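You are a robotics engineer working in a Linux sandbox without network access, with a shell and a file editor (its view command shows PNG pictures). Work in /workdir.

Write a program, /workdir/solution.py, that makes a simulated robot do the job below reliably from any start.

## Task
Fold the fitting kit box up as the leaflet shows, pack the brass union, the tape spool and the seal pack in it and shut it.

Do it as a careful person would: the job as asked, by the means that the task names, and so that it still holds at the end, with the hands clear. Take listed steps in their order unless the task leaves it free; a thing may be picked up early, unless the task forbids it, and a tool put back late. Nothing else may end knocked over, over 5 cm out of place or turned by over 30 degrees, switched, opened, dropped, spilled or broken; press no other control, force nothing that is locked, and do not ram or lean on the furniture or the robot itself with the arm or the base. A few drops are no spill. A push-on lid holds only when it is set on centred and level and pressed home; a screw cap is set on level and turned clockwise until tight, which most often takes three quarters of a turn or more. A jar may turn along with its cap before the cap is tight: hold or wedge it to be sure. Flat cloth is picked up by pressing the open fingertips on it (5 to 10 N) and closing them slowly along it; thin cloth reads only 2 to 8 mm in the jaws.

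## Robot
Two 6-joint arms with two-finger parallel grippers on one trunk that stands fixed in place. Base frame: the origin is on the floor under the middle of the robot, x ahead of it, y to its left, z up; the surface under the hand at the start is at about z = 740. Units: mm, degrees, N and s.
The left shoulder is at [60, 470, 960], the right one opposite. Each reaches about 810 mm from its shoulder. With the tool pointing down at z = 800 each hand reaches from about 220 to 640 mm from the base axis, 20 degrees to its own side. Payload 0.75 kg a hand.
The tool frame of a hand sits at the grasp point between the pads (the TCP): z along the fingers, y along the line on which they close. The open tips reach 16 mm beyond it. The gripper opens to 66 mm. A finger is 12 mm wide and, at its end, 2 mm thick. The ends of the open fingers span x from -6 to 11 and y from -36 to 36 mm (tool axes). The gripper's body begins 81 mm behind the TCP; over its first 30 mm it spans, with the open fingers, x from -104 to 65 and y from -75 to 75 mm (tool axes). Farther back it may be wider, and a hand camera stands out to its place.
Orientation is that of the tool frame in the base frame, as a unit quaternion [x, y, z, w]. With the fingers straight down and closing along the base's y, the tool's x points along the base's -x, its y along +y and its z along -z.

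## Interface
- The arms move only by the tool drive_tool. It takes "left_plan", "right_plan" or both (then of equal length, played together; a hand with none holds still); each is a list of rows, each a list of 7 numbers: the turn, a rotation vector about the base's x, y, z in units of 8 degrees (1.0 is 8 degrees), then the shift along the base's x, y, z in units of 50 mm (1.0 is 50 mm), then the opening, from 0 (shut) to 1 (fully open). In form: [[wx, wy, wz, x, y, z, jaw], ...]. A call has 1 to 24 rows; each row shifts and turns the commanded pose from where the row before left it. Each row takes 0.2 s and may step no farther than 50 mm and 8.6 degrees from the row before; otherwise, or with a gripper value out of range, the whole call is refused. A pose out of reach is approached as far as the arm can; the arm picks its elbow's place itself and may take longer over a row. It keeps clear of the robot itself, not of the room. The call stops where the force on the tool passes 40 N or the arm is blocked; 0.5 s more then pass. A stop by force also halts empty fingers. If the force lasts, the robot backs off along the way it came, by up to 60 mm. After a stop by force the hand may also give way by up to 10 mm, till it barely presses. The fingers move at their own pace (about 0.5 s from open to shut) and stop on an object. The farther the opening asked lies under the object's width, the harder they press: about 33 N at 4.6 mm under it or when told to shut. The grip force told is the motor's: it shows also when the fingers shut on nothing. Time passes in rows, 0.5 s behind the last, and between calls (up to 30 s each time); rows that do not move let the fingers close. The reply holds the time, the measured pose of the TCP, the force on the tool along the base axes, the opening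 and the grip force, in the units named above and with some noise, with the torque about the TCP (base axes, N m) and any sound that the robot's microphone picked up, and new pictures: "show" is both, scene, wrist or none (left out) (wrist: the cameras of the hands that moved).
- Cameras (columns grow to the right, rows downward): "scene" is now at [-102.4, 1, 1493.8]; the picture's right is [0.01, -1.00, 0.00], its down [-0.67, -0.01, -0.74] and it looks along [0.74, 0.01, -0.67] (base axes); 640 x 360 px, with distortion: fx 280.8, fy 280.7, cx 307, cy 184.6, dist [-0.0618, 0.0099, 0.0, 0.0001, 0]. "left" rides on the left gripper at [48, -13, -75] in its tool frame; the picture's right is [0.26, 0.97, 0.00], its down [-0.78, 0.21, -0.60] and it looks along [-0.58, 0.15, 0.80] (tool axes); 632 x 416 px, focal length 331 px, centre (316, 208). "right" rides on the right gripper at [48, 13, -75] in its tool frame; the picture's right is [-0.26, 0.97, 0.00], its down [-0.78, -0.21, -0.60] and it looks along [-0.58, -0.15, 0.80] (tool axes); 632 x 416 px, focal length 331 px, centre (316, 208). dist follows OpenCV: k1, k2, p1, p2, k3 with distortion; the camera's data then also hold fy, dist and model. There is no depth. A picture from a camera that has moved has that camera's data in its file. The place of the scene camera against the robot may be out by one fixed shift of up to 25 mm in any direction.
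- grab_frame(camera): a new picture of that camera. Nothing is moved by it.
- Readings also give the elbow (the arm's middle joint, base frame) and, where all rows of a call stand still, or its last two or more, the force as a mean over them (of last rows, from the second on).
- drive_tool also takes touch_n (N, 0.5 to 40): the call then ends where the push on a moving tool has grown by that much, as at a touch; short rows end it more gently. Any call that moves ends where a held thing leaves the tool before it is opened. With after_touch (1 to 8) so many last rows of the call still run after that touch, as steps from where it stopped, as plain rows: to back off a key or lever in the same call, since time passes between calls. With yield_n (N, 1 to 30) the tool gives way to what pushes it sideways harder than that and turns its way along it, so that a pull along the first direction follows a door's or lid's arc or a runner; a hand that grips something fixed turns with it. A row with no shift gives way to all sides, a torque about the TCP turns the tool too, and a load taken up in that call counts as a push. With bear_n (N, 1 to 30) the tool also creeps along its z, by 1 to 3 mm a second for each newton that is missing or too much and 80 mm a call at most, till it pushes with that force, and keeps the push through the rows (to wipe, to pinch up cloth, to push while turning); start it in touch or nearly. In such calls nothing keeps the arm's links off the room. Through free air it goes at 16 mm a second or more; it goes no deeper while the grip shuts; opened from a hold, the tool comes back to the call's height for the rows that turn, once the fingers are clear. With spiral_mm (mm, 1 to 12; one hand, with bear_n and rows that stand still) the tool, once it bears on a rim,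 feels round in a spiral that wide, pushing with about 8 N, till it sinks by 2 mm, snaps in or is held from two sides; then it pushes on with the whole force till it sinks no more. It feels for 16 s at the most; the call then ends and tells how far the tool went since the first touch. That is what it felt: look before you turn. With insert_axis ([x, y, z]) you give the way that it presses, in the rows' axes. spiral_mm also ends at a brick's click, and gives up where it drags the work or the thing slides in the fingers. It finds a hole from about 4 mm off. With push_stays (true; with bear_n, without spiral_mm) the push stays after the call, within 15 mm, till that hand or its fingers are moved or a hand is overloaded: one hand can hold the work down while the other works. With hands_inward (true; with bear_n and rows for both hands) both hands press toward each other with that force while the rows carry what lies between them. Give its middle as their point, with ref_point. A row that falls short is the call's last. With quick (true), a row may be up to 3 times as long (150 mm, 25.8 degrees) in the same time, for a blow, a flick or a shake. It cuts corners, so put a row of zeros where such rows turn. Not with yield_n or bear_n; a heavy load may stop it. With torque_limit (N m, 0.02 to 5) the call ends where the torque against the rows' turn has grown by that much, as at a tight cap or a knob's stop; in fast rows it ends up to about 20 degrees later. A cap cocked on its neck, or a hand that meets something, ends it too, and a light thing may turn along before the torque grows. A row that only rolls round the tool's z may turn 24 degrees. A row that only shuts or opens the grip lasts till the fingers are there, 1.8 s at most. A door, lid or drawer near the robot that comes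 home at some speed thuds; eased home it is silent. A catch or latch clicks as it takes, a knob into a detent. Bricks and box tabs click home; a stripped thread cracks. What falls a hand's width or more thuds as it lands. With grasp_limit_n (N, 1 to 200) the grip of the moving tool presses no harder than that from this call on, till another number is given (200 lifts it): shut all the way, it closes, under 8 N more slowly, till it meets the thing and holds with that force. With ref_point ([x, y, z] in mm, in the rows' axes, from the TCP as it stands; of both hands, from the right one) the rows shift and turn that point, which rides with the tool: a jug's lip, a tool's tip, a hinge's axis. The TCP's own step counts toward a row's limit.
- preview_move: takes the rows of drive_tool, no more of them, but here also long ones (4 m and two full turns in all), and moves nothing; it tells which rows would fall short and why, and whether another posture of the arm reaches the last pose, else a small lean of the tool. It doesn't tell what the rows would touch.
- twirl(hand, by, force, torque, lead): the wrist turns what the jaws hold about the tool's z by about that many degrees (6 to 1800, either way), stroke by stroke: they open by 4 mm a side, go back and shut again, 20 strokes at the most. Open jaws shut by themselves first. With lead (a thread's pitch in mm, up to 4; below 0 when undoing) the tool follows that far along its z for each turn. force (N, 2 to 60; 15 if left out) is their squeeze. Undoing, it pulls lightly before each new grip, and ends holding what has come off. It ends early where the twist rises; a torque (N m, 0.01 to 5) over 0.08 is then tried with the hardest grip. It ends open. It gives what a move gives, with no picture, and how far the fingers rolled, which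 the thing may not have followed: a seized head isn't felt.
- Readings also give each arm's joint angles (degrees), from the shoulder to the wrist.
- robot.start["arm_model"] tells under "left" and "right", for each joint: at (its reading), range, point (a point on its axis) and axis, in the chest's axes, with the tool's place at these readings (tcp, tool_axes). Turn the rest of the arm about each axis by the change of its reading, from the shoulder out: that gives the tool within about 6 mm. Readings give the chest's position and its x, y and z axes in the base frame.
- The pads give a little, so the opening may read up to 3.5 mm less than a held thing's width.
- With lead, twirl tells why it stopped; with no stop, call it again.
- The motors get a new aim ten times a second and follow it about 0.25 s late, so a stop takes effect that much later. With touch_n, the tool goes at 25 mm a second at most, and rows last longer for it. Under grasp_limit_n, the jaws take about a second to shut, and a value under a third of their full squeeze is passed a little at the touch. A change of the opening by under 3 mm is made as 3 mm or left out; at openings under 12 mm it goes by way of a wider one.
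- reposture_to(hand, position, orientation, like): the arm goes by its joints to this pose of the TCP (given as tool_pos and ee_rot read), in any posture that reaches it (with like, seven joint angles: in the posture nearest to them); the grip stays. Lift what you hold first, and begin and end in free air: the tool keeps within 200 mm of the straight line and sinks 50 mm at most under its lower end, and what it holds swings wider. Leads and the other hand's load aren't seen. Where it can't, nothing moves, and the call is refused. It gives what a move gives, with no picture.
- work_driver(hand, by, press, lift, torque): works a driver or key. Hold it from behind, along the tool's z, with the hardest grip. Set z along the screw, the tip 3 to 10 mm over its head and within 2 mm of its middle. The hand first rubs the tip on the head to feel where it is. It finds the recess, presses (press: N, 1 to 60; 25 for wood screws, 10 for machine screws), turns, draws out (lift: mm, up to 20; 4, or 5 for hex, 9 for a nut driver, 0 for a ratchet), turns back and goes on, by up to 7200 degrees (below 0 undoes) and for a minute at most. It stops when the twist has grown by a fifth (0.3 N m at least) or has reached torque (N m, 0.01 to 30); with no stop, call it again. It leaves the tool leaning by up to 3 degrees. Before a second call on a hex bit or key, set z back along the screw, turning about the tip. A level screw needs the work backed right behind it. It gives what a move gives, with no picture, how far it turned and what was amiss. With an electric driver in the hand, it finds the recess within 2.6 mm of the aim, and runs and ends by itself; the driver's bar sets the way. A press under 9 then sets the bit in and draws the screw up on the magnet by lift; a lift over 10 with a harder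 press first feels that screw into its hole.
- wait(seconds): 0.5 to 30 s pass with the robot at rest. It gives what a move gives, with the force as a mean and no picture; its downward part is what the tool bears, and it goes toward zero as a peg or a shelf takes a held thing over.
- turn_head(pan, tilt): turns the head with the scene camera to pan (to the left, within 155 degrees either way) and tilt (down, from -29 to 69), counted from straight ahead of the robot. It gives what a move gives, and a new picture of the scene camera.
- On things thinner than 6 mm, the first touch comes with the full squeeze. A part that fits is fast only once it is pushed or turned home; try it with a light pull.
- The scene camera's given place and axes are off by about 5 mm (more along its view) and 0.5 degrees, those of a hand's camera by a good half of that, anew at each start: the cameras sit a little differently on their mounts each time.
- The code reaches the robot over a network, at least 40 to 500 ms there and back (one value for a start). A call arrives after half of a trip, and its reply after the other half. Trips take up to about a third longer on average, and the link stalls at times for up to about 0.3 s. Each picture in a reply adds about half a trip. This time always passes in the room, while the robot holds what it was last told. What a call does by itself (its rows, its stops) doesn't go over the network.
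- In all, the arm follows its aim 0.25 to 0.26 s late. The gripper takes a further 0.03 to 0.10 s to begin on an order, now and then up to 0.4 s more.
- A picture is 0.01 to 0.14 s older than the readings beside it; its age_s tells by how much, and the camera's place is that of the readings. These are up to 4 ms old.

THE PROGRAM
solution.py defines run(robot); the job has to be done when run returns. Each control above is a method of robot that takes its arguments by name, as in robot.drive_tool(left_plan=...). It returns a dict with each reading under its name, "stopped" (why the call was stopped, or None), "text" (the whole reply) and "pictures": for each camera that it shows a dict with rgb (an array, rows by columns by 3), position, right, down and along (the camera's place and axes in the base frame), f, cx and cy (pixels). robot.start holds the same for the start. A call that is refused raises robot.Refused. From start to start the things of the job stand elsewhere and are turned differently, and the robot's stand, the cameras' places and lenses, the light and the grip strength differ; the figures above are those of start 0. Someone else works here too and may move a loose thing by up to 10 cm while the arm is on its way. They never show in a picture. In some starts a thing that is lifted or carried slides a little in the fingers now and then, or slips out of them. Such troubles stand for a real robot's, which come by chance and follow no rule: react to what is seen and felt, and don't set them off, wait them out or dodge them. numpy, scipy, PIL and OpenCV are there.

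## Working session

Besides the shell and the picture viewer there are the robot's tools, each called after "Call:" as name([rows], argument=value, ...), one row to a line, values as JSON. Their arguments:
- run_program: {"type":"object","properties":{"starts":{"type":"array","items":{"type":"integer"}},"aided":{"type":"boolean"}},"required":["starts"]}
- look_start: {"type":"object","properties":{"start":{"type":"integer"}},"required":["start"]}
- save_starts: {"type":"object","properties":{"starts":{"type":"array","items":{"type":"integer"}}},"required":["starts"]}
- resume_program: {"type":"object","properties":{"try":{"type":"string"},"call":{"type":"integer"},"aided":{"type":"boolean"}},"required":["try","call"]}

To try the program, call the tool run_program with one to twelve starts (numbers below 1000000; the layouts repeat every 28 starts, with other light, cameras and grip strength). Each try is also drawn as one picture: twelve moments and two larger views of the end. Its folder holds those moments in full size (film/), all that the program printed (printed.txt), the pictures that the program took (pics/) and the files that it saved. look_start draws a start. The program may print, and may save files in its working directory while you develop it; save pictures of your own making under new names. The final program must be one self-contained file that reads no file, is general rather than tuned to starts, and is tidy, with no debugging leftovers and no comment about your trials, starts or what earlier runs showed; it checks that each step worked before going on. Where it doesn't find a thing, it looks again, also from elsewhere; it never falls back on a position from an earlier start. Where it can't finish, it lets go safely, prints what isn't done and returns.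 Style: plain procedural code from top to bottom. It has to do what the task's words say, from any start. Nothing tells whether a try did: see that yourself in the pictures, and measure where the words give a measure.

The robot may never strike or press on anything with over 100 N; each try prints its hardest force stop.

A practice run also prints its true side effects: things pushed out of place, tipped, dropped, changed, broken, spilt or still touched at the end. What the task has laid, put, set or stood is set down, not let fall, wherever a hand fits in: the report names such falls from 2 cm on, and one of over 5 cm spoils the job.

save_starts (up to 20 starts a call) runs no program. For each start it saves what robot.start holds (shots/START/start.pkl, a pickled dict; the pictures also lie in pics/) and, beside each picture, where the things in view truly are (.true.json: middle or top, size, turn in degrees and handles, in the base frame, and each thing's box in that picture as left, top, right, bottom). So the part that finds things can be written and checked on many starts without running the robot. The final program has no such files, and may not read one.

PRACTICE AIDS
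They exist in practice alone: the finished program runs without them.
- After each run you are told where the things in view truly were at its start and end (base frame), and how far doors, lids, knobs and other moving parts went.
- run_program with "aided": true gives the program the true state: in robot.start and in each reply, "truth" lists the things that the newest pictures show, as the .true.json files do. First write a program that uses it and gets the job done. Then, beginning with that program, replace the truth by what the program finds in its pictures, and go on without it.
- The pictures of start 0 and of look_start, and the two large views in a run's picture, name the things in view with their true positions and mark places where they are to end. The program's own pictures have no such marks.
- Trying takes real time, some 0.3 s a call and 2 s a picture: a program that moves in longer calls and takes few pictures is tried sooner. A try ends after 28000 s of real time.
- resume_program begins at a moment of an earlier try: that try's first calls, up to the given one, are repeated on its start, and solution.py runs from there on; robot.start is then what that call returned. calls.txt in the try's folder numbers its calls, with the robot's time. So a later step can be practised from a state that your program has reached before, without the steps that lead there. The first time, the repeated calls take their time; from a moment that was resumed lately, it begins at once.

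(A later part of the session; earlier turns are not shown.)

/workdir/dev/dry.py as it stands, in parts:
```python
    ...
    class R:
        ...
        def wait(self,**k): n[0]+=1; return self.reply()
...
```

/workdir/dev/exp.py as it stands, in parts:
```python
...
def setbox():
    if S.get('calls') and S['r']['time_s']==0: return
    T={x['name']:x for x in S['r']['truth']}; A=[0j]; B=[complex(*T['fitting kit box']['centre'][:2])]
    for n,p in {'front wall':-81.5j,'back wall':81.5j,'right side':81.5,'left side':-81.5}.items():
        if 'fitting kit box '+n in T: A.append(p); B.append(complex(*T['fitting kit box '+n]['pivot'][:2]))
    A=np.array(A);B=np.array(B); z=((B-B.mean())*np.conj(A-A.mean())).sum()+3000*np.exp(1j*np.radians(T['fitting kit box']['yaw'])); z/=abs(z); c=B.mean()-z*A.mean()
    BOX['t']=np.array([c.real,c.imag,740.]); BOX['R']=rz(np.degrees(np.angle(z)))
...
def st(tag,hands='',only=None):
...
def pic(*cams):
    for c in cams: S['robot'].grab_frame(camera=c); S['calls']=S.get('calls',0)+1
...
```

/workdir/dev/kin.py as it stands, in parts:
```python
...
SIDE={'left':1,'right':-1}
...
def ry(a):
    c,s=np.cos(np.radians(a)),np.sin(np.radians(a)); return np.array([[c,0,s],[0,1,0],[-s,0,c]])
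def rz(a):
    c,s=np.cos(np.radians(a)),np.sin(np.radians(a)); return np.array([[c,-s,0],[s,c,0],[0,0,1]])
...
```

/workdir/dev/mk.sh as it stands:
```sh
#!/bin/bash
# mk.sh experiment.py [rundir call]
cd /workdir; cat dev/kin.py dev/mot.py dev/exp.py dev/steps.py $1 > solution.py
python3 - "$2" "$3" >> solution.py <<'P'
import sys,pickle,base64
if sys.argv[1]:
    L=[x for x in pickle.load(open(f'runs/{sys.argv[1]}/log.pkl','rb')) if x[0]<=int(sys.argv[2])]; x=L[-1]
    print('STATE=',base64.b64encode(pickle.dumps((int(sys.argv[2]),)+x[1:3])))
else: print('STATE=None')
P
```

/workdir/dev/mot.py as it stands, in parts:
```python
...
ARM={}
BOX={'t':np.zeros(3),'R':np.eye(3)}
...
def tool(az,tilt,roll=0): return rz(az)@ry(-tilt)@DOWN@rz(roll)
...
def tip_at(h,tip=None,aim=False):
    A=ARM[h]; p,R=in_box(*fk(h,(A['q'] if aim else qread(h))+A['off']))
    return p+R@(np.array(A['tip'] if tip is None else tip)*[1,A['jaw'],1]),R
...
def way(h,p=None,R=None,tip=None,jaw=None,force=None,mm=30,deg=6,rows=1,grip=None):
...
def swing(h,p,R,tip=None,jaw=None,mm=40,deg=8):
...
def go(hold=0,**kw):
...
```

Call:
resume_program(try="017_start13", call=45, aided=true)

```text
start 13: the program ran to its end; ended at 183 s after 14 calls; force stops 2, the hardest at 41 N; side effects: kit box is still touched; picture: runs/019_start13/film.png
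truly, at the start (base frame, mm): fitting kit box middle [434.0, 18.0, 741.0], turned -168.0 degrees; brass union middle [547.0, 306.0, 752.0], turned -64.0 degrees; fitting kit box inside top [435.0, 16.0, 743.0], turned -168.0 degrees; tape spool middle [466.0, 386.0, 749.0], turned 74.0 degrees; seal pack middle [347.0, -353.0, 751.0], turned 55.0 degrees; fitting kit box right back ear middle [351.0, -109.0, 741.0], turned to 0.0 degrees (shut 90.0, open 0.0); fitting kit box right front ear middle [308.0, 101.0, 741.0], turned to -0.0 degrees (shut 90.0, open 0.0); fitting kit box right lid wing middle [383.0, -210.0, 741.0], turned to 0.0 degrees (shut 90.0, open 0.0); fitting kit box inner wall middle [401.0, 179.0, 741.0], turned to -0.0 degrees (shut 90.0, open 0.0); fitting kit box wall top middle [407.0, 151.0, 741.0], turned to -0.0 degrees (shut 90.0, open 0.0); fitting kit box right side middle [329.0, -4.0, 741.0], turned to -0.0 degrees (shut 90.0, open 0.0); fitting kit box front wall middle [412.0, 123.0, 741.0], turned to -0.0 degrees (shut 90.0, open 0.0); fitting kit box back wall middle [456.0, -87.0, 741.0], turned to -0.0 degrees (shut 90.0, open 0.0); fitting kit box lid middle [477.0, -187.0, 741.0], turned to 0.0 degrees (shut 90.0, open 0.0); fitting kit box left front ear middle [517.0, 145.0, 741.0], turned to -0.0 degrees (shut 90.0, open 0.0); fitting kit box lid flap middle [497.0, -283.0, 741.0], turned to 0.0 degrees (shut 90.0, open 0.0)
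truly, at the end (base frame, mm): fitting kit box middle [402.0, 38.0, 741.0], turned -176.0 degrees; brass union middle [547.0, 306.0, 752.0], turned -64.0 degrees; fitting kit box inside top [402.0, 36.0, 743.0], turned -176.0 degrees; seal pack middle [347.0, -353.0, 751.0], turned 55.0 degrees; fitting kit box right side middle [323.0, 32.0, 767.0], turned to 93.7 degrees (shut 90.0, open 0.0); fitting kit box left side middle [509.0, 45.0, 742.0], turned to 1.3 degrees (shut 90.0, open 0.0); fitting kit box right front ear middle [296.0, 131.0, 768.0], turned to -41.4 degrees (shut 90.0, open 0.0); fitting kit box back wall middle [410.0, -69.0, 741.0], turned to 0.1 degrees (shut 90.0, open 0.0); fitting kit box left back ear middle [516.0, -61.0, 742.0], turned to 0.3 degrees (shut 90.0, open 0.0); fitting kit box right back ear middle [311.0, -68.0, 768.0], turned to -41.4 degrees (shut 90.0, open 0.0); fitting kit box front wall middle [395.0, 145.0, 742.0], turned to 0.1 degrees (shut 90.0, open 0.0); fitting kit box left front ear middle [502.0, 152.0, 742.0], turned to 0.0 degrees (shut 90.0, open 0.0); fitting kit box wall top middle [393.0, 174.0, 742.0], turned to 1.0 degrees (shut 90.0, open 0.0); fitting kit box lid middle [417.0, -171.0, 742.0], turned to -0.1 degrees (shut 90.0, open 0.0); fitting kit box inner wall middle [391.0, 202.0, 742.0], turned to -0.0 degrees (shut 90.0, open 0.0); fitting kit box left lid wing middle [513.0, -168.0, 742.0], turned to 0.2 degrees (shut 90.0, open 0.0)
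truly, parts that move: fitting kit box right back ear turns from 90 (shut) to 0 (open) degrees: 0 at the start, -77.8 to 0.1 on the way, -41.4 at the end; fitting kit box right front ear turns from 90 (shut) to 0 (open) degrees: -0 at the start, -77.8 to -0 on the way, -41.4 at the end; fitting kit box right lid wing turns from 90 (shut) to 0 (open) degrees: 0 at the start, 0 to 0.1 on the way, 0.1 at the end; fitting kit box inner wall turns from 90 (shut) to 0 (open) degrees: -0 at the start, -0 to -0 on the way, -0 at the end; fitting kit box wall top turns from 90 (shut) to 0 (open) degrees: -0 at the start, -0 to 1.2 on the way, 1 at the end; fitting kit box right side turns from 90 (shut) to 0 (open) degrees: -0 at the start, -0 to 161 on the way, 93.7 at the end; fitting kit box front wall turns from 90 (shut) to 0 (open) degrees: -0 at the start, -0 to 0.1 on the way, 0.1 at the end; fitting kit box back wall turns from 90 (shut) to 0 (open) degrees: -0 at the start, -0 to 0.2 on the way, 0.1 at the end
#47 a145 l:[ 51.8 -21.4 28.3] e[1 -1 4] r[-0 -0 0] F[11 -13 19] g12 box[1 -2 1] 0 t0 rs=136 rfe=-2 wt=1 rbe=-2
#48 back l:[107.1 -24.8 38.3] e[-11 -5 5] r[-0 1 0] F[-1 -5 14] g5 box[1 -4 1] -1 t0 rs=58 ls=2
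#49 a160 l:[ 41.8 -21.1 24.7] e[-5 -1 9] r[0 1 1] F[10 -14 23] g7 box[0 -2 1] 0 t0 rs=149 rfe=-32 rbe=-32
STOP stopped in row 3 (left hand): the held thing left the tool; the commanded pose is now the measured one
#50 back l:[ 62.3 -21.8 33.6] e[0 0 0] r[0 0 0] F[1 -0 1] g0 box[0 -2 1] 0 t0 rs=126 rfe=-20 rbe=-20
#51 a170 l:[ 47.8 -22. 14.3] e[3 -2 5] r[-0 -1 0] F[12 -15 23] g0 box[0 -2 1] 0 t0 rs=161 rfe=-78 rbe=-78
#52 back l:[118. -22. 31.7] e[0 -2 -1] r[-0 -0 0] F[-0 2 3] g0 box[0 -2 1] 0 t0 rs=88 rfe=-38 rbe=-38
STOP stopped in row 23 (left hand): the force on the tool passed its limit at 40 N (the readings are from after the stop); the commanded pose is now the measured one
#53 a180 l:[ 48.5 -22.3 15.6] e[0 0 0] r[0 0 0] F[2 -3 5] g0 box[-1 -2 1] 0 t0 rs=159 rfe=-76 rbe=-76
#55 back l:[116.1 -22.3 29.2] e[-2 -2 -4] r[-0 -0 -0] F[-0 1 2] g0 box[-1 -2 1] 0 t0 rs=92 rfe=-40 rbe=-40
#56 later box[-1 -2 1] 0 t0
STOP stopped in row 23 (left hand): the force on the tool passed its limit at 41 N (the readings are from after the stop); the commanded pose is now the measured one
#58 held l:[ 48.2 -20.7 16.7] e[-0 1 1] r[0 0 0] F[1 -1 4] g0 box[-2 -0 1] 0 t0 rs=157 rfe=-70 rbe=-70
#59 back l:[119.9 -23. 28.2] e[2 -3 -5] r[-0 -0 0] F[-2 2 3] g0 box[-2 -0 1] 0 t0 rs=94 rfe=-41 rbe=-41
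```

```bash
cd /workdir && cat > dev/steps.py <<'E'
PRESS=18
OTHER={'left':'right','right':'left'}
def cs(a): return np.cos(np.radians(a)),np.sin(np.radians(a))
def low(R,toward=None):
    """lowest corner of the fingertips, of the finger that lies toward the given direction"""
    return (10 if R[2,0]<0 else 0,0 if toward is None else 33*np.sign(R[:,1]@toward),16)
def hold(h,p,R,press=PRESS,up=80):
    swing(h,np.add(p,[0,0,up]),R,low(R),0); way(h,np.add(p,[0,0,10]),mm=25); way(h,p,force=(0,0,-2),mm=3); way(h,force=(0,0,-press),rows=3)
def unhold(h,up=90):
    way(h,force=(0,0,0),rows=2); way(h,tip_at(h,aim=True)[0]+[0,0,up],mm=25)
def push(h,p,force,**kw):
    """hand h pushes, the other hand braces the box against it"""
    way(h,p,force=force,**kw); n=len(ARM[h]['queue'])-len(ARM[OTHER[h]]['queue'])
    way(OTHER[h],force=(-.6*force[0],-.6*force[1],-PRESS),rows=max(n,1))
def drag(x,y,yaw):
    spots={'left':((0,-120,3),tool(115,10)),'right':((0,120,3),tool(-115,10))}
    for h in SIDE: hold(h,*spots[h],press=15)
    go(); st('down','lr')
    t0=BOX['t'].copy(); a0=np.degrees(np.arctan2(BOX['R'][1,0],BOX['R'][0,0])); da=(yaw-a0+180)%360-180; d=np.array([x,y,740])-t0
    n=int(max(np.linalg.norm(d)/10,abs(da)/3))+1
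    for t in np.arange(1,n+1)/n:
        BOX.update(t=t0+d*t,R=rz(a0+da*t))
        for h in SIDE:
            v=spots[h][0]-tip_at(h,aim=True)[0]; way(h,*spots[h],force=v/np.linalg.norm(v)*4+[0,0,-15],mm=99,deg=99)
    go(); st('dragged','lr')
    for h in SIDE: unhold(h)
    go(); st('up')
def lift_edge(h,hinge,out,length,R,top,F=14):
    """friction lift of a flat flap whose edge lies length beyond hinge along out"""
    hinge,out=np.array(hinge,float),np.array(out,float); up=np.array([0,0,1.]); edge=hinge+out*length
    for attempt in range(4):
        way(h,edge+out*8+up*45,R,low(R,out),jaw=1) if attempt else swing(h,edge+out*8+up*70,R,low(R,out),1)
        way(h,edge+out*7+up*8,mm=20); way(h,edge+out*6,force=-3*up,mm=3); go(1); st('down',h[0])
        push(h,edge-out,-5*out-2*up,mm=4); push(h,None,-F*out-up,rows=3); go(); st('in',h[0])
        for a in np.arange(5,top+1,5):
            c,s=cs(a); push(h,hinge+length*(out*c+up*s),-out*F*np.interp(a,[20,40],[1,.65]),mm=5)
        go(); st('lifted',h[0])
        if (tip_at(h)[0]-tip_at(h,aim=True)[0])@out>-9: return True
        push(h,None,np.zeros(3),rows=2); go(); setbox()
    return False
def fold_side(m):
    h='left'; out=np.array([m,0,0.])
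    hold('right',(-45*m,25,3),tool(-90,20,180)); go(); setbox(); st('hold','r')
    if not lift_edge(h,(81.5*m,-20,0),out,51,ry(m*5)@tool(90,15 if m>0 else 25,180),35): raise ValueError('no lift')
    for a,H in ((45,8),(60,6),(75,5),(90,4.5)):
        c,s=cs(a); push(h,(m*(83+51*c),-20,51*s-np.interp(a,[35,90],[0,13])),-H*out,mm=6)
    for a in (105,120,135):
        c,s=cs(a); push(h,(m*(81.5+38*c+1.5*s),-20,1.5+38*s-1.5*c),4.5*np.array([-m*s,0,c]),mm=6)
    go(); st('over','l'); wait(10); st('waited')
    push(h,(m*112,-20,45),np.zeros(3),mm=10); way(h,(m*112,-20,100)); unhold('right'); go(); st('free')
def fold_ear(m,e,top=160):
    h='left' if e<0 else 'right'; R=tool(-90*e,15,180); T=low(R,(-m,0,0))
    swing(h,(m*125,e*118,100),R,T,1); way(h,(m*122,e*118,27),mm=20); go()
    for a in range(0,121,15):
        c,s=cs(a); r=np.interp(a,[0,90,120],[40,44,46]); push(h,(m*(np.interp(a,[0,90],[96,86])-r*s),e*(78+r*c+np.interp(a,[0,60,120],[0,6,4])),27),1.2*np.array([-m*c,-e*s,0]),mm=8)
        if a in(30,60,90,120): go(); st(f'a{a}',h[0])
    way(h,(m*88,e*42,27),tip=low(R,(m,0,0)),jaw=.6,force=(0,0,0),rows=4); go(); st('mid',h[0])
    way(h,(m*85,e*38,27),jaw=.3,rows=4); go(); st('pinch',h[0]); 
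    way(h,(m*104,e*50,27),jaw=1,rows=4); way(h,(m*104,e*50,100),mm=20); go(); st('free')
E
cat > dev/e9.py <<'E'
def main():
    drag(385,25,178); pic('scene'); setbox()
    swing('left',(120,-60,100),tool(90,15,180)); swing('right',(0,100,120),tool(-90,20,180)); go()
    fold_side(1)
    swing('left',(-60,-80,110),tool(90,25,180)); go()
    fold_side(-1)
    hold('right',(0,50,3),tool(-90,20,180)); go(); setbox()
    fold_ear(1,-1); pic('scene'); fold_ear(-1,-1); pic('scene','left')
E
dev/mk.sh dev/e9.py; python3 dev/dry.py 2>&1 | tail -22
```

```text
call 10 hands 18@15 low 54 platform 41 reach 539 q1 54 q4 32
call 12 hands 21@0 low 54 platform 56 reach 544 q1 54 q4 35
call 13 hands 9@2 low 144 platform 119 reach 544 q1 45 q4 46
call 18 hands 7@13 low 54 platform 82 reach 550 q1 53 q4 36
call 20 hands 7@0 low 54 platform 82 reach 548 q1 50 q4 36
call 22 hands 28@0 low 54 platform 0 reach 529 q1 45 q4 23
call 23 hands 122@7 low 54 platform 5 reach 491 q1 45 q4 23
dry ok 40 calls
```

```bash
cd /workdir && python3 - <<'E'
s=open('/workdir/dev/steps.py').read()
s=s.replace("swing(h,(m*125,e*118,100),R,T,1); way(h,(m*122,e*118,27),mm=20)","swing(h,(m*120,e*118,100),R,T,0); way(h,(m*118,e*118,27),mm=20)")
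s=s.replace("1.2*np.array([-m*c,-e*s,0]),mm=8)","1.2*np.array([-m*c,-e*s,0]),mm=8,jaw=np.interp(a,[15,75],[0,1]))")
s=s.replace("hold('right',(-45*m,25,3)","hold('right',(-50*m,35,3)").replace("way(h,(m*112,-20,100)); unhold('right')","way(h,(m*100,-50,100)); unhold('right',70)")
open('/workdir/dev/steps.py','w').write(s)
s=open('/workdir/dev/e9.py').read()
s=s.replace("drag(385,25,178)","drag(385,25,178)").replace("swing('left',(-60,-80,110),tool(90,25,180)); go()","swing('left',(-60,-80,110),tool(90,25,180)); swing('right',(0,70,90),tool(-90,20,180)); go()")
open('/workdir/dev/e9.py','w').write(s)
E
dev/mk.sh dev/e9.py; python3 dev/dry.py 2>&1 | tail -22
```

```text
call 18 hands 17@14 low 54 platform 77 reach 550 q1 53 q4 35
call 20 hands 18@0 low 54 platform 77 reach 543 q1 50 q4 35
dry ok 40 calls
```

Call:
run_program(starts=[13], aided=true)

```text
start 13: the program ran to its end; ended at 108 s after 40 calls; force stops 0; side effects: kit box is still touched; picture: runs/020_start13/film.png
truly, at the start (base frame, mm): fitting kit box middle [434.0, 18.0, 741.0], turned -168.0 degrees; brass union middle [547.0, 306.0, 752.0], turned -64.0 degrees; fitting kit box inside top [435.0, 16.0, 743.0], turned -168.0 degrees; tape spool middle [466.0, 386.0, 749.0], turned 74.0 degrees; seal pack middle [347.0, -353.0, 751.0], turned 55.0 degrees; fitting kit box right back ear middle [351.0, -109.0, 741.0], turned to 0.0 degrees (shut 90.0, open 0.0); fitting kit box right front ear middle [308.0, 101.0, 741.0], turned to -0.0 degrees (shut 90.0, open 0.0); fitting kit box right lid wing middle [383.0, -210.0, 741.0], turned to 0.0 degrees (shut 90.0, open 0.0); fitting kit box inner wall middle [401.0, 179.0, 741.0], turned to -0.0 degrees (shut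 90.0, open 0.0); fitting kit box wall top middle [407.0, 151.0, 741.0], turned to -0.0 degrees (shut 90.0, open 0.0); fitting kit box right side middle [329.0, -4.0, 741.0], turned to -0.0 degrees (shut 90.0, open 0.0); fitting kit box front wall middle [412.0, 123.0, 741.0], turned to -0.0 degrees (shut 90.0, open 0.0); fitting kit box back wall middle [456.0, -87.0, 741.0], turned to -0.0 degrees (shut 90.0, open 0.0); fitting kit box lid middle [477.0, -187.0, 741.0], turned to 0.0 degrees (shut 90.0, open 0.0); fitting kit box left front ear middle [517.0, 145.0, 741.0], turned to -0.0 degrees (shut 90.0, open 0.0); fitting kit box lid flap middle [497.0, -283.0, 741.0], turned to 0.0 degrees (shut 90.0, open 0.0)
truly, at the end (base frame, mm): fitting kit box middle [403.0, 31.0, 741.0], turned -172.0 degrees; brass union middle [547.0, 306.0, 752.0], turned -64.0 degrees; fitting kit box inside top [403.0, 29.0, 743.0], turned -172.0 degrees; tape spool middle [466.0, 386.0, 749.0], turned 74.0 degrees; seal pack middle [347.0, -353.0, 751.0], turned 55.0 degrees; fitting kit box back wall middle [418.0, -75.0, 742.0], turned to 0.5 degrees (shut 90.0, open 0.0); fitting kit box left front ear middle [474.0, 149.0, 767.0], turned to 0.0 degrees (shut 90.0, open 0.0); fitting kit box left side middle [488.0, 43.0, 767.0], turned to 79.8 degrees (shut 90.0, open 0.0); fitting kit box right back ear middle [312.0, -90.0, 745.0], turned to 1.2 degrees (shut 90.0, open 0.0); fitting kit box right side middle [297.0, 16.0, 745.0], turned to 6.9 degrees (shut 90.0, open 0.0); fitting kit box front wall middle [388.0, 137.0, 742.0], turned to 0.0 degrees (shut 90.0, open 0.0); fitting kit box lid middle [432.0, -177.0, 742.0], turned to -0.5 degrees (shut 90.0, open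 0.0); fitting kit box wall top middle [384.0, 166.0, 742.0], turned to 0.3 degrees (shut 90.0, open 0.0); fitting kit box inner wall middle [381.0, 194.0, 742.0], turned to 1.2 degrees (shut 90.0, open 0.0); fitting kit box right lid wing middle [336.0, -193.0, 742.0], turned to 0.1 degrees (shut 90.0, open 0.0); fitting kit box left lid wing middle [528.0, -167.0, 742.0], turned to 0.1 degrees (shut 90.0, open 0.0)
truly, parts that move: fitting kit box right back ear turns from 90 (shut) to 0 (open) degrees: 0 at the start, 0 to 1.2 on the way, 1.2 at the end; fitting kit box right front ear turns from 90 (shut) to 0 (open) degrees: -0 at the start, -0 to -0 on the way, 0 at the end; fitting kit box right lid wing turns from 90 (shut) to 0 (open) degrees: 0 at the start, 0 to 0.1 on the way, 0.1 at the end; fitting kit box inner wall turns from 90 (shut) to 0 (open) degrees: -0 at the start, -0 to 1.5 on the way, 1.2 at the end; fitting kit box wall top turns from 90 (shut) to 0 (open) degrees: -0 at the start, -0 to 2.4 on the way, 0.3 at the end; fitting kit box right side turns from 90 (shut) to 0 (open) degrees: -0 at the start, -0 to 25.6 on the way, 6.9 at the end; fitting kit box front wall turns from 90 (shut) to 0 (open) degrees: -0 at the start, -5.1 to -0 on the way, 0 at the end; fitting kit box back wall turns from 90 (shut) to 0 (open) degrees: -0 at the start, -0 to 1.5 on the way, 0.5 at the end
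#1 down l:[ 0.8 -120.5 1.8] e[1 -0 -1] r[0 0 -0] F[-0 1 21] g0 r:[ 0.4 119.3 4.6] e[0 -1 2] r[-0 -0 1] F[2 0 26] g0
#2 dragged l:[ 1.5 -120.5 2.2] e[2 -1 -1] r[0 -0 -0] F[-9 4 11] g0 r:[-11. 123.4 4.2] e[-11 3 1] r[-0 1 -1] F[-11 -4 12] g0 box[-20 1 1] 9 t0 wt=1
#3 up box[-19 0 2] 8 t0
#6 hold r:[-51. 35. 5.3] e[-1 -0 2] r[-0 1 1] F[7 6 24] g0
#7 down l:[140.7 -20.8 0.4] e[2 -1 0] r[0 -0 -0] F[3 -8 14] g66
#8 in l:[131.5 -20.1 0.4] e[0 -0 0] r[-0 0 -1] F[18 -10 10] g66
#9 lifted l:[125.3 -24. 22.6] e[2 -4 -7] r[-1 -0 -1] F[13 -3 -6] g66 box[-2 -2 1] -1 t0 rs=26
#10 over l:[ 48.4 -26. 24.8] e[-7 -6 -5] r[-1 0 1] F[7 -8 2] g66 box[-2 -2 1] -1 t0 rs=7
#11 waited box[-2 -2 1] -1 t0
#12 free
#14 hold r:[51.6 37.6 4.6] e[1 0 2] r[-0 0 1] F[3 4 30] g0
#15 down l:[-139.3 -20.3 0.5] e[-1 -0 1] r[0 0 -0] F[3 -4 9] g65
#16 in l:[-131.9 -20.3 0.9] e[-0 -0 1] r[0 -0 -0] F[-19 1 -1] g66
#17 lifted l:[-124.6 -25.5 23.6] e[-1 -6 -6] r[-1 -1 0] F[-19 7 -6] g66 box[1 -3 1] 2 t0 ls=27
#18 over l:[-55.3 -20.1 29. ] e[0 -0 -0] r[-0 0 -0] F[-9 6 1] g66 box[1 -3 1] 2 t0 ls=134
#19 waited box[1 -3 1] 2 t0 ls=134
#20 free box[1 -3 1] 2 t0 ls=80
#23 a30 l:[ 71.1 -116.3 26. ] e[-1 0 -1] r[0 0 -0] F[5 -5 2] g16
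#24 a60 l:[ 51.9 -105. 25.7] e[-0 0 -1] r[0 0 -0] F[3 -7 2] g49
#25 a90 l:[ 42.9 -81.8 26.2] e[1 1 -1] r[0 0 -0] F[4 -7 2] g66
#26 a120 l:[ 47.7 -57.1 25.2] e[2 2 -2] r[0 0 -0] F[4 -7 2] g66
#27 mid l:[ 89.9 -41.9 24.8] e[2 0 -2] r[0 -0 -0] F[5 -8 2] g39
#28 pinch l:[ 83.3 -37.5 24.6] e[-2 1 -2] r[0 0 -0] F[4 -8 3] g20
#29 free
#32 a30 l:[ -75.4 -118.3 25.3] e[-3 -2 -2] r[-0 0 1] F[-9 3 -5] g16 lfe=14 fw=-2 ls=103
#33 a60 l:[ -66.4 -116.6 28.3] e[-14 -11 1] r[0 1 1] F[4 -11 4] g49 box[-0 -1 3] 0 t1 lfe=15 bw=1 ls=111 fw=-4 wt=2 iw=2 rbe=1
#34 a90 l:[ -67.3 -101.3 30.4] e[-25 -18 3] r[-0 1 2] F[3 -14 4] g65 box[-0 -1 3] 0 t1 lbe=-1 ls=114
#35 a120 l:[-59.5 -66.5 29.9] e[-13 -7 3] r[0 1 1] F[4 -10 4] g66 bw=0 lfe=0 ls=132 fw=-0 wt=0
#36 mid l:[-100.7 -50.8 29.5] e[-13 -9 2] r[0 1 1] F[4 -10 4] g39 ls=130
#37 pinch l:[-92.4 -42.1 27.7] e[-7 -4 1] r[0 0 1] F[8 -10 3] g20 ls=115
#38 free box[1 -2 1] 1 t0 ls=80
```

```bash
cd /workdir && python3 - <<'E'
s=open('/workdir/dev/steps.py').read()
a=s.index("def lift_edge"); 
s=s[:a]+'''def lift_edge(h,hinge,out,length,R,tops=(25,35),F=14):
    """friction lift of a flat flap whose edge lies length beyond hinge along out"""
    hinge,out=np.array(hinge,float),np.array(out,float); up=np.array([0,0,1.]); edge=hinge+out*length
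    swing(h,edge+out*8+up*70,R,low(R,out),1)
    for attempt in range(5):
        way(h,edge+out*7+up*10,mm=20); way(h,edge+out*6,force=-3*up,mm=3); go(1)
        push(h,edge-out,-5*out-2*up,mm=4); push(h,None,-F*out-up,rows=3)
        for a in np.arange(5,tops[attempt>0]+1,5):
            c,s=cs(a); push(h,hinge+length*(out*c+up*s),-out*F*np.interp(a,[20,40],[1,.65]),mm=5)
        go(); st('lifted',h[0])
        if attempt and (tip_at(h)[0]-tip_at(h,aim=True)[0])@out>-9: return True
        push(h,None,np.zeros(3),rows=3); way(h,edge+out*10+up*30,mm=15); go(); st('let go'); setbox()
    return False
def fold_side(m):
    h='left'; out=np.array([m,0,0.])
    hold('right',(-50*m,35,3),tool(-90,20,180)); go(); setbox()
    if not lift_edge(h,(81.5*m,-20,0),out,51,ry(m*5)@tool(90,15 if m>0 else 25,180)): raise ValueError('no lift')
    for a,H in ((45,8),(60,6),(75,5),(90,4.5)):
        c,s=cs(a); push(h,(m*(83+51*c),-20,51*s-np.interp(a,[35,90],[0,13])),-H*out,mm=6)
    for a in (105,120,135):
        c,s=cs(a); push(h,(m*(81.5+38*c+1.5*s),-20,1.5+38*s-1.5*c),4.5*np.array([-m*s,0,c]),mm=6)
    go(); st('over','l'); wait(25 if m>0 else 5); st('waited')
    push(h,(m*112,-20,45),np.zeros(3),mm=10); way(h,(m*100,-50,100)); unhold('right',70); go(); st('free')
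def fold_ear(m,e,top=150):
    h='left' if e<0 else 'right'; hinge=np.array([m*82,e*78.1,0]); arm=np.array([0,e*35,26.])
    R=tool(90*e,0,0 if m>0 else 180)
    swing(h,hinge+arm+[m*5,0,70],R,(5,0,16),.7); way(h,hinge+arm+[m*5,0,0],mm=20); way(h,hinge+arm,jaw=0,rows=3); go(1); st('grip',h[0])
    for a in range(10,top+1,10):
        T=rz(m*e*a); way(h,hinge+T@arm,T@R,deg=5.1)
        if a in(30,90,top): go(); st(f'a{a}',h[0])
    wait(4)
    T=rz(m*e*85)
    for a in range(top-10,84,-10): T=rz(m*e*a); way(h,hinge+T@arm,T@R,deg=10,jaw=.3)
    way(h,hinge+T@arm+[0,0,70],mm=20); go(); st('free')
'''
open('/workdir/dev/steps.py','w').write(s)
E
cat > dev/e9.py <<'E'
def main():
    setbox()
    swing('right',(0,220,120),tool(-90,20,180)); go()
    for h in SIDE:
        hold(h,(0,0,3),tool(115*SIDE[h],10),press=14); go(); st('down',h[0])
        for p,mm in (((40,0,3),10),((0,0,3),3),((0,-30,3),6),((0,0,3),6)):
            v=p-tip_at(h,aim=True)[0]; way(h,force=v/np.linalg.norm(v)*5+[0,0,-14],rows=2); way(h,p,mm=mm); go(); st(f'to{p}',h[0])
        unhold(h); swing(h,(0,-200*SIDE[h],120),tool(90*SIDE[h],15,180)); go(); setbox()
    fold_side(1)
    swing('left',(-60,-80,110),tool(90,25,180)); swing('right',(0,70,90),tool(-90,20,180)); go()
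    fold_side(-1)
    hold('right',(0,55,3),tool(-90,20,180)); go(); setbox()
    fold_ear(1,-1); pic('scene'); setbox(); fold_ear(-1,-1); pic('scene','left')
E
dev/mk.sh dev/e9.py 020_start13 3; python3 dev/dry.py 2>&1 | tail -22
```

```text
call 16 hands 58@6 low 58 platform 122 reach 590 q1 67 q4 50
call 17 hands 58@0 low 58 platform 122 reach 590 q1 67 q4 50
call 36 hands 17@14 low 54 platform 77 reach 550 q1 53 q4 35
call 38 hands 18@0 low 54 platform 77 reach 543 q1 50 q4 35
call 43 hands 4@11 low 54 platform 70 reach 487 q1 45 q4 38
call 45 hands 4@0 low 54 platform 74 reach 487 q1 45 q4 38
call 50 hands 12@8 low 54 platform 126 reach 558 q1 54 q4 38
call 52 hands 12@2 low 54 platform 126 reach 556 q1 53 q4 38
dry ok 54 calls
```

```bash
cd /workdir; ls; ls dev runs; cat dev/kin.py dev/mot.py
```

```text
dev
pics
runs
shots
solution.py
start0
tmp
dev:
dry.py
e6.py
e7.py
e8.py
e9.py
exp.py
fitoutline.py
flat.py
geo.py
kin.py
mk.sh
mont.py
mot.py
old
rect.py
steps.py

runs:
003_start13
004_start13
005_start13
005_start4
006_start13
007_start13
008_start13
009_start13
010_start13
011_start13
012_start13
013_start13
014_start13
015_start13
016_start13
017_start13
018_start13
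019_start13
020_start13
import numpy as np
from scipy.spatial.transform import Rotation as Rot
DOWN = np.diag([-1.,1,-1])
SIDE={'left':1,'right':-1}
def rx(a):
    c,s=np.cos(np.radians(a)),np.sin(np.radians(a)); return np.array([[1,0,0],[0,c,-s],[0,s,c]])
def ry(a):
    c,s=np.cos(np.radians(a)),np.sin(np.radians(a)); return np.array([[c,0,s],[0,1,0],[-s,0,c]])
def rz(a):
    c,s=np.cos(np.radians(a)),np.sin(np.radians(a)); return np.array([[c,-s,0],[s,c,0],[0,0,1]])
UP=np.hypot(300,60); KN=np.degrees(np.arctan2(60,300)); FORE=300.; HAND=199.7
LIM=np.array([[-175,175],[-104,70],[2,178],[-175,175],[-105,126],[-175,175]])
def fk(h,q,full=False):
    s=SIDE[h]; sh=np.array([60,470*s,960.]); A=rz(-s*q[0]); B=A@ry(q[1]); el=sh+B@[60,0,300]
    C=B@ry(q[2]); wr=el+C[:,2]*FORE; D=C@rz(-s*q[3]); E=D@ry(q[4]); R=E@rz(-s*q[5]); p=wr+R[:,2]*HAND
    if full: return p,R,np.array([sh,sh,el,el,wr,wr]),np.array([-s*A[:,2],A[:,1],A[:,1],-s*C[:,2],D[:,1],-s*R[:,2]])
    return p,R
def jac(h,q):
    p,R,P,A=fk(h,q,True); return np.vstack([np.cross(A,p-P).T,A.T])
def ik(h,p,R,near=None):
    s=SIDE[h]; w=np.asarray(p)-R[:,2]*HAND-[60,470*s,960]; az=np.degrees(np.arctan2(w[1],w[0])); r=np.hypot(w[0],w[1]); d=np.hypot(r,w[2])
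    if d>UP+FORE-.01: return None
    a=np.degrees(np.arccos((UP**2+d*d-FORE**2)/(2*UP*d))); b=np.degrees(np.arccos((UP**2+FORE**2-d*d)/(2*UP*FORE)))
    q1=np.degrees(np.arctan2(r,w[2]))-a-KN; q2=180-b+KN
    M=(rz(az)@ry(q1+q2)).T@R; q4=np.degrees(np.arccos(np.clip(M[2,2],-1,1)))
    q3=np.degrees(np.arctan2(M[1,2],M[0,2])); q5=np.degrees(np.arctan2(M[2,1],-M[2,0]))
    wrap=lambda x:(x+180)%360-180
    sols=[np.array([-s*az,q1,q2,-s*q3,q4,-s*q5]),np.array([-s*az,q1,q2,wrap(-s*q3+180),-q4,wrap(-s*q5+180)])]
    if near is None: return sols[0]
    return min(sols,key=lambda q:np.abs(q-near).sum())
def joints(r,h): return np.array(r[h+'_joint angles'])[[0,1,3,4,5,6]]
def pose(r,h): return np.array(r[h+'_tool_pos']), Rot.from_quat(r[h+'_ee_rot']).as_matrix()
def grav(h,q):
    p,R,P,A=fk(h,q,True)
    ms=[(.8,P[1]+(P[2]-P[1])*.68,2),(.75,P[2]+(P[4]-P[2])*.55,3),(.85,P[4]+R@[-8,0,85],6)]
    t=np.zeros(6)
    for m,c,n in ms: t[:n]+=(np.cross(c-P[:n],[0,0,-9.81e-3*m])*A[:n]).sum(1)
    return t
FRICTION=np.array([.17,.68,.45,.12,.15,.28]); SAG=np.array([0,.15,.16,.75,.3,0])
KP=np.array([78,220,230,52,88,20.])
S={'log':[]}
ARM={}
BOX={'t':np.zeros(3),'R':np.eye(3)}
def init(robot):
    S['robot']=robot; S['r']=robot.start
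    for h in SIDE:
        q=qread(h); pc,Rc=fk(h,q-SAG*grav(h,q))
        ARM[h]=dict(cmd=(pc,DOWN),off=np.zeros(6),slack=np.zeros(6),jaw=1.,q=q,force=np.zeros(3),tip=np.array([5,0,16.]),queue=[],last=None)
def qread(h):
    q=ik(h,*pose(S['r'],h),joints(S['r'],h))
    return joints(S['r'],h) if q is None else q
def true_pose(h): return fk(h,qread(h)+ARM[h]['off'])
def tool(az,tilt,roll=0): return rz(az)@ry(-tilt)@DOWN@rz(roll)
def in_box(p,R): return BOX['R'].T@(p-BOX['t']),BOX['R'].T@R
def tip_at(h,tip=None,aim=False):
    A=ARM[h]; p,R=in_box(*fk(h,(A['q'] if aim else qread(h))+A['off']))
    return p+R@(np.array(A['tip'] if tip is None else tip)*[1,A['jaw'],1]),R
def queue_row(h,q,jaw,force,grip=None):
    A=ARM[h]; A['slack']=np.clip(A['slack']+(q-A['q'])*4,-FRICTION,FRICTION)
    tau=jac(h,q).T@np.r_[force,np.cross(fk(h,q)[1]@(A['tip']*[1,jaw,1]),force)]/1000
    if (q<LIM[:,0]+1).any() or (q>LIM[:,1]-1).any(): raise ValueError(f'{h} joint limit {q}')
    A.update(q=q,jaw=jaw,force=force)
    A['queue'].append((*fk(h,q-SAG*grav(h,q)+A['slack']+np.degrees(tau/KP)),jaw if grip is None else grip))
def way(h,p=None,R=None,tip=None,jaw=None,force=None,mm=30,deg=6,rows=1,grip=None):
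    A=ARM[h]
    if tip is not None: A['tip']=np.array(tip,float)
    p0,R0=tip_at(h,aim=True); j0,f0=A['jaw'],A['force']
    p=p0 if p is None else np.array(p,float); R=R0 if R is None else R
    jaw=j0 if jaw is None else jaw; f=f0 if force is None else BOX['R']@np.array(force,float)
    w=Rot.from_matrix(R@R0.T).as_rotvec()
    n=int(np.ceil(max(np.linalg.norm(p-p0)/mm,np.degrees(np.linalg.norm(w))/deg,rows)))
    for t in np.arange(1,n+1)/n:
        Rt=BOX['R']@Rot.from_rotvec(w*t).as_matrix()@R0; j=j0+(jaw-j0)*t
        q=ik(h,BOX['t']+BOX['R']@(p0+(p-p0)*t)-Rt@(A['tip']*[1,j,1]),Rt,A['q']+A['off'])
        if q is None or (q<LIM[:,0]).any() or (q>LIM[:,1]).any() or abs(q-A['off']-A['q']).max()>60: raise ValueError(f'{h} out of reach {p0+(p-p0)*t} {q} {A["q"]}')
        queue_row(h,q-A['off'],j,f0+(f-f0)*t,grip)
def swing(h,p,R,tip=None,jaw=None,mm=40,deg=8):
    A=ARM[h]
    if tip is not None: A['tip']=np.array(tip,float)
    jaw=A['jaw'] if jaw is None else jaw; R=BOX['R']@R
    q1=ik(h,BOX['t']+BOX['R']@np.array(p,float)-R@(A['tip']*[1,jaw,1]),R)
    if q1 is None: raise ValueError(f'{h} out of reach {p}')
    q0=A['q']; q1=q1-A['off']; P=[fk(h,q0+(q1-q0)*t) for t in np.linspace(0,1,11)]
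    n=int(10*max(max(np.linalg.norm(b[0]-a[0])/mm,np.degrees(Rot.from_matrix(b[1]@a[1].T).magnitude())/deg) for a,b in zip(P,P[1:])))+1
    for t in np.arange(1,n+1)/n: queue_row(h,q0+(q1-q0)*t,jaw,np.zeros(3))
def go(hold=0,**kw):
    hands=[h for h in SIDE if ARM[h]['queue']]; rows={h:[] for h in hands}
    for i in range(max(len(ARM[h]['queue']) for h in hands)+hold):
        step={}
        for h in hands:
            A=ARM[h]; p,R,j=A['queue'][min(i,len(A['queue'])-1)]
            step[h]=(Rot.from_matrix(R@A['cmd'][1].T).as_rotvec(degrees=True),p-A['cmd'][0],j); A['cmd']=(p,R)
        n=int(max(max(np.linalg.norm(w)/8.5,np.linalg.norm(d)/49.5) for w,d,j in step.values()))+1
        for h,(w,d,j) in step.items(): rows[h]+=[[*(w/8/n),*(d/50/n),j]]*n
    for h in hands: ARM[h]['queue']=[]
    for i in range(0,len(rows[hands[0]]),24):
        S['r']=r=S['robot'].drive_tool(**{h+'_plan':v[i:i+24] for h,v in rows.items()},**kw); S['calls']=S.get('calls',0)+1
        extra=[l for l in r['text'].split('\n') if l and not l.startswith(('stop','left_','right_','time','chest','head','left joints','right joints','truth'))]
        if extra: print('TEXT',extra)
        if r['stopped']:
            print('STOP',r['stopped'])
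            for h in hands: q=qread(h); ARM[h].update(cmd=fk(h,q-SAG*grav(h,q)),q=q,force=np.zeros(3),slack=np.zeros(6))
            break
    S['log'].append((S['calls'],{h:dict(ARM[h]) for h in SIDE},dict(BOX),{k:v for k,v in r.items() if k not in ('pictures','text')}))
    return r
```

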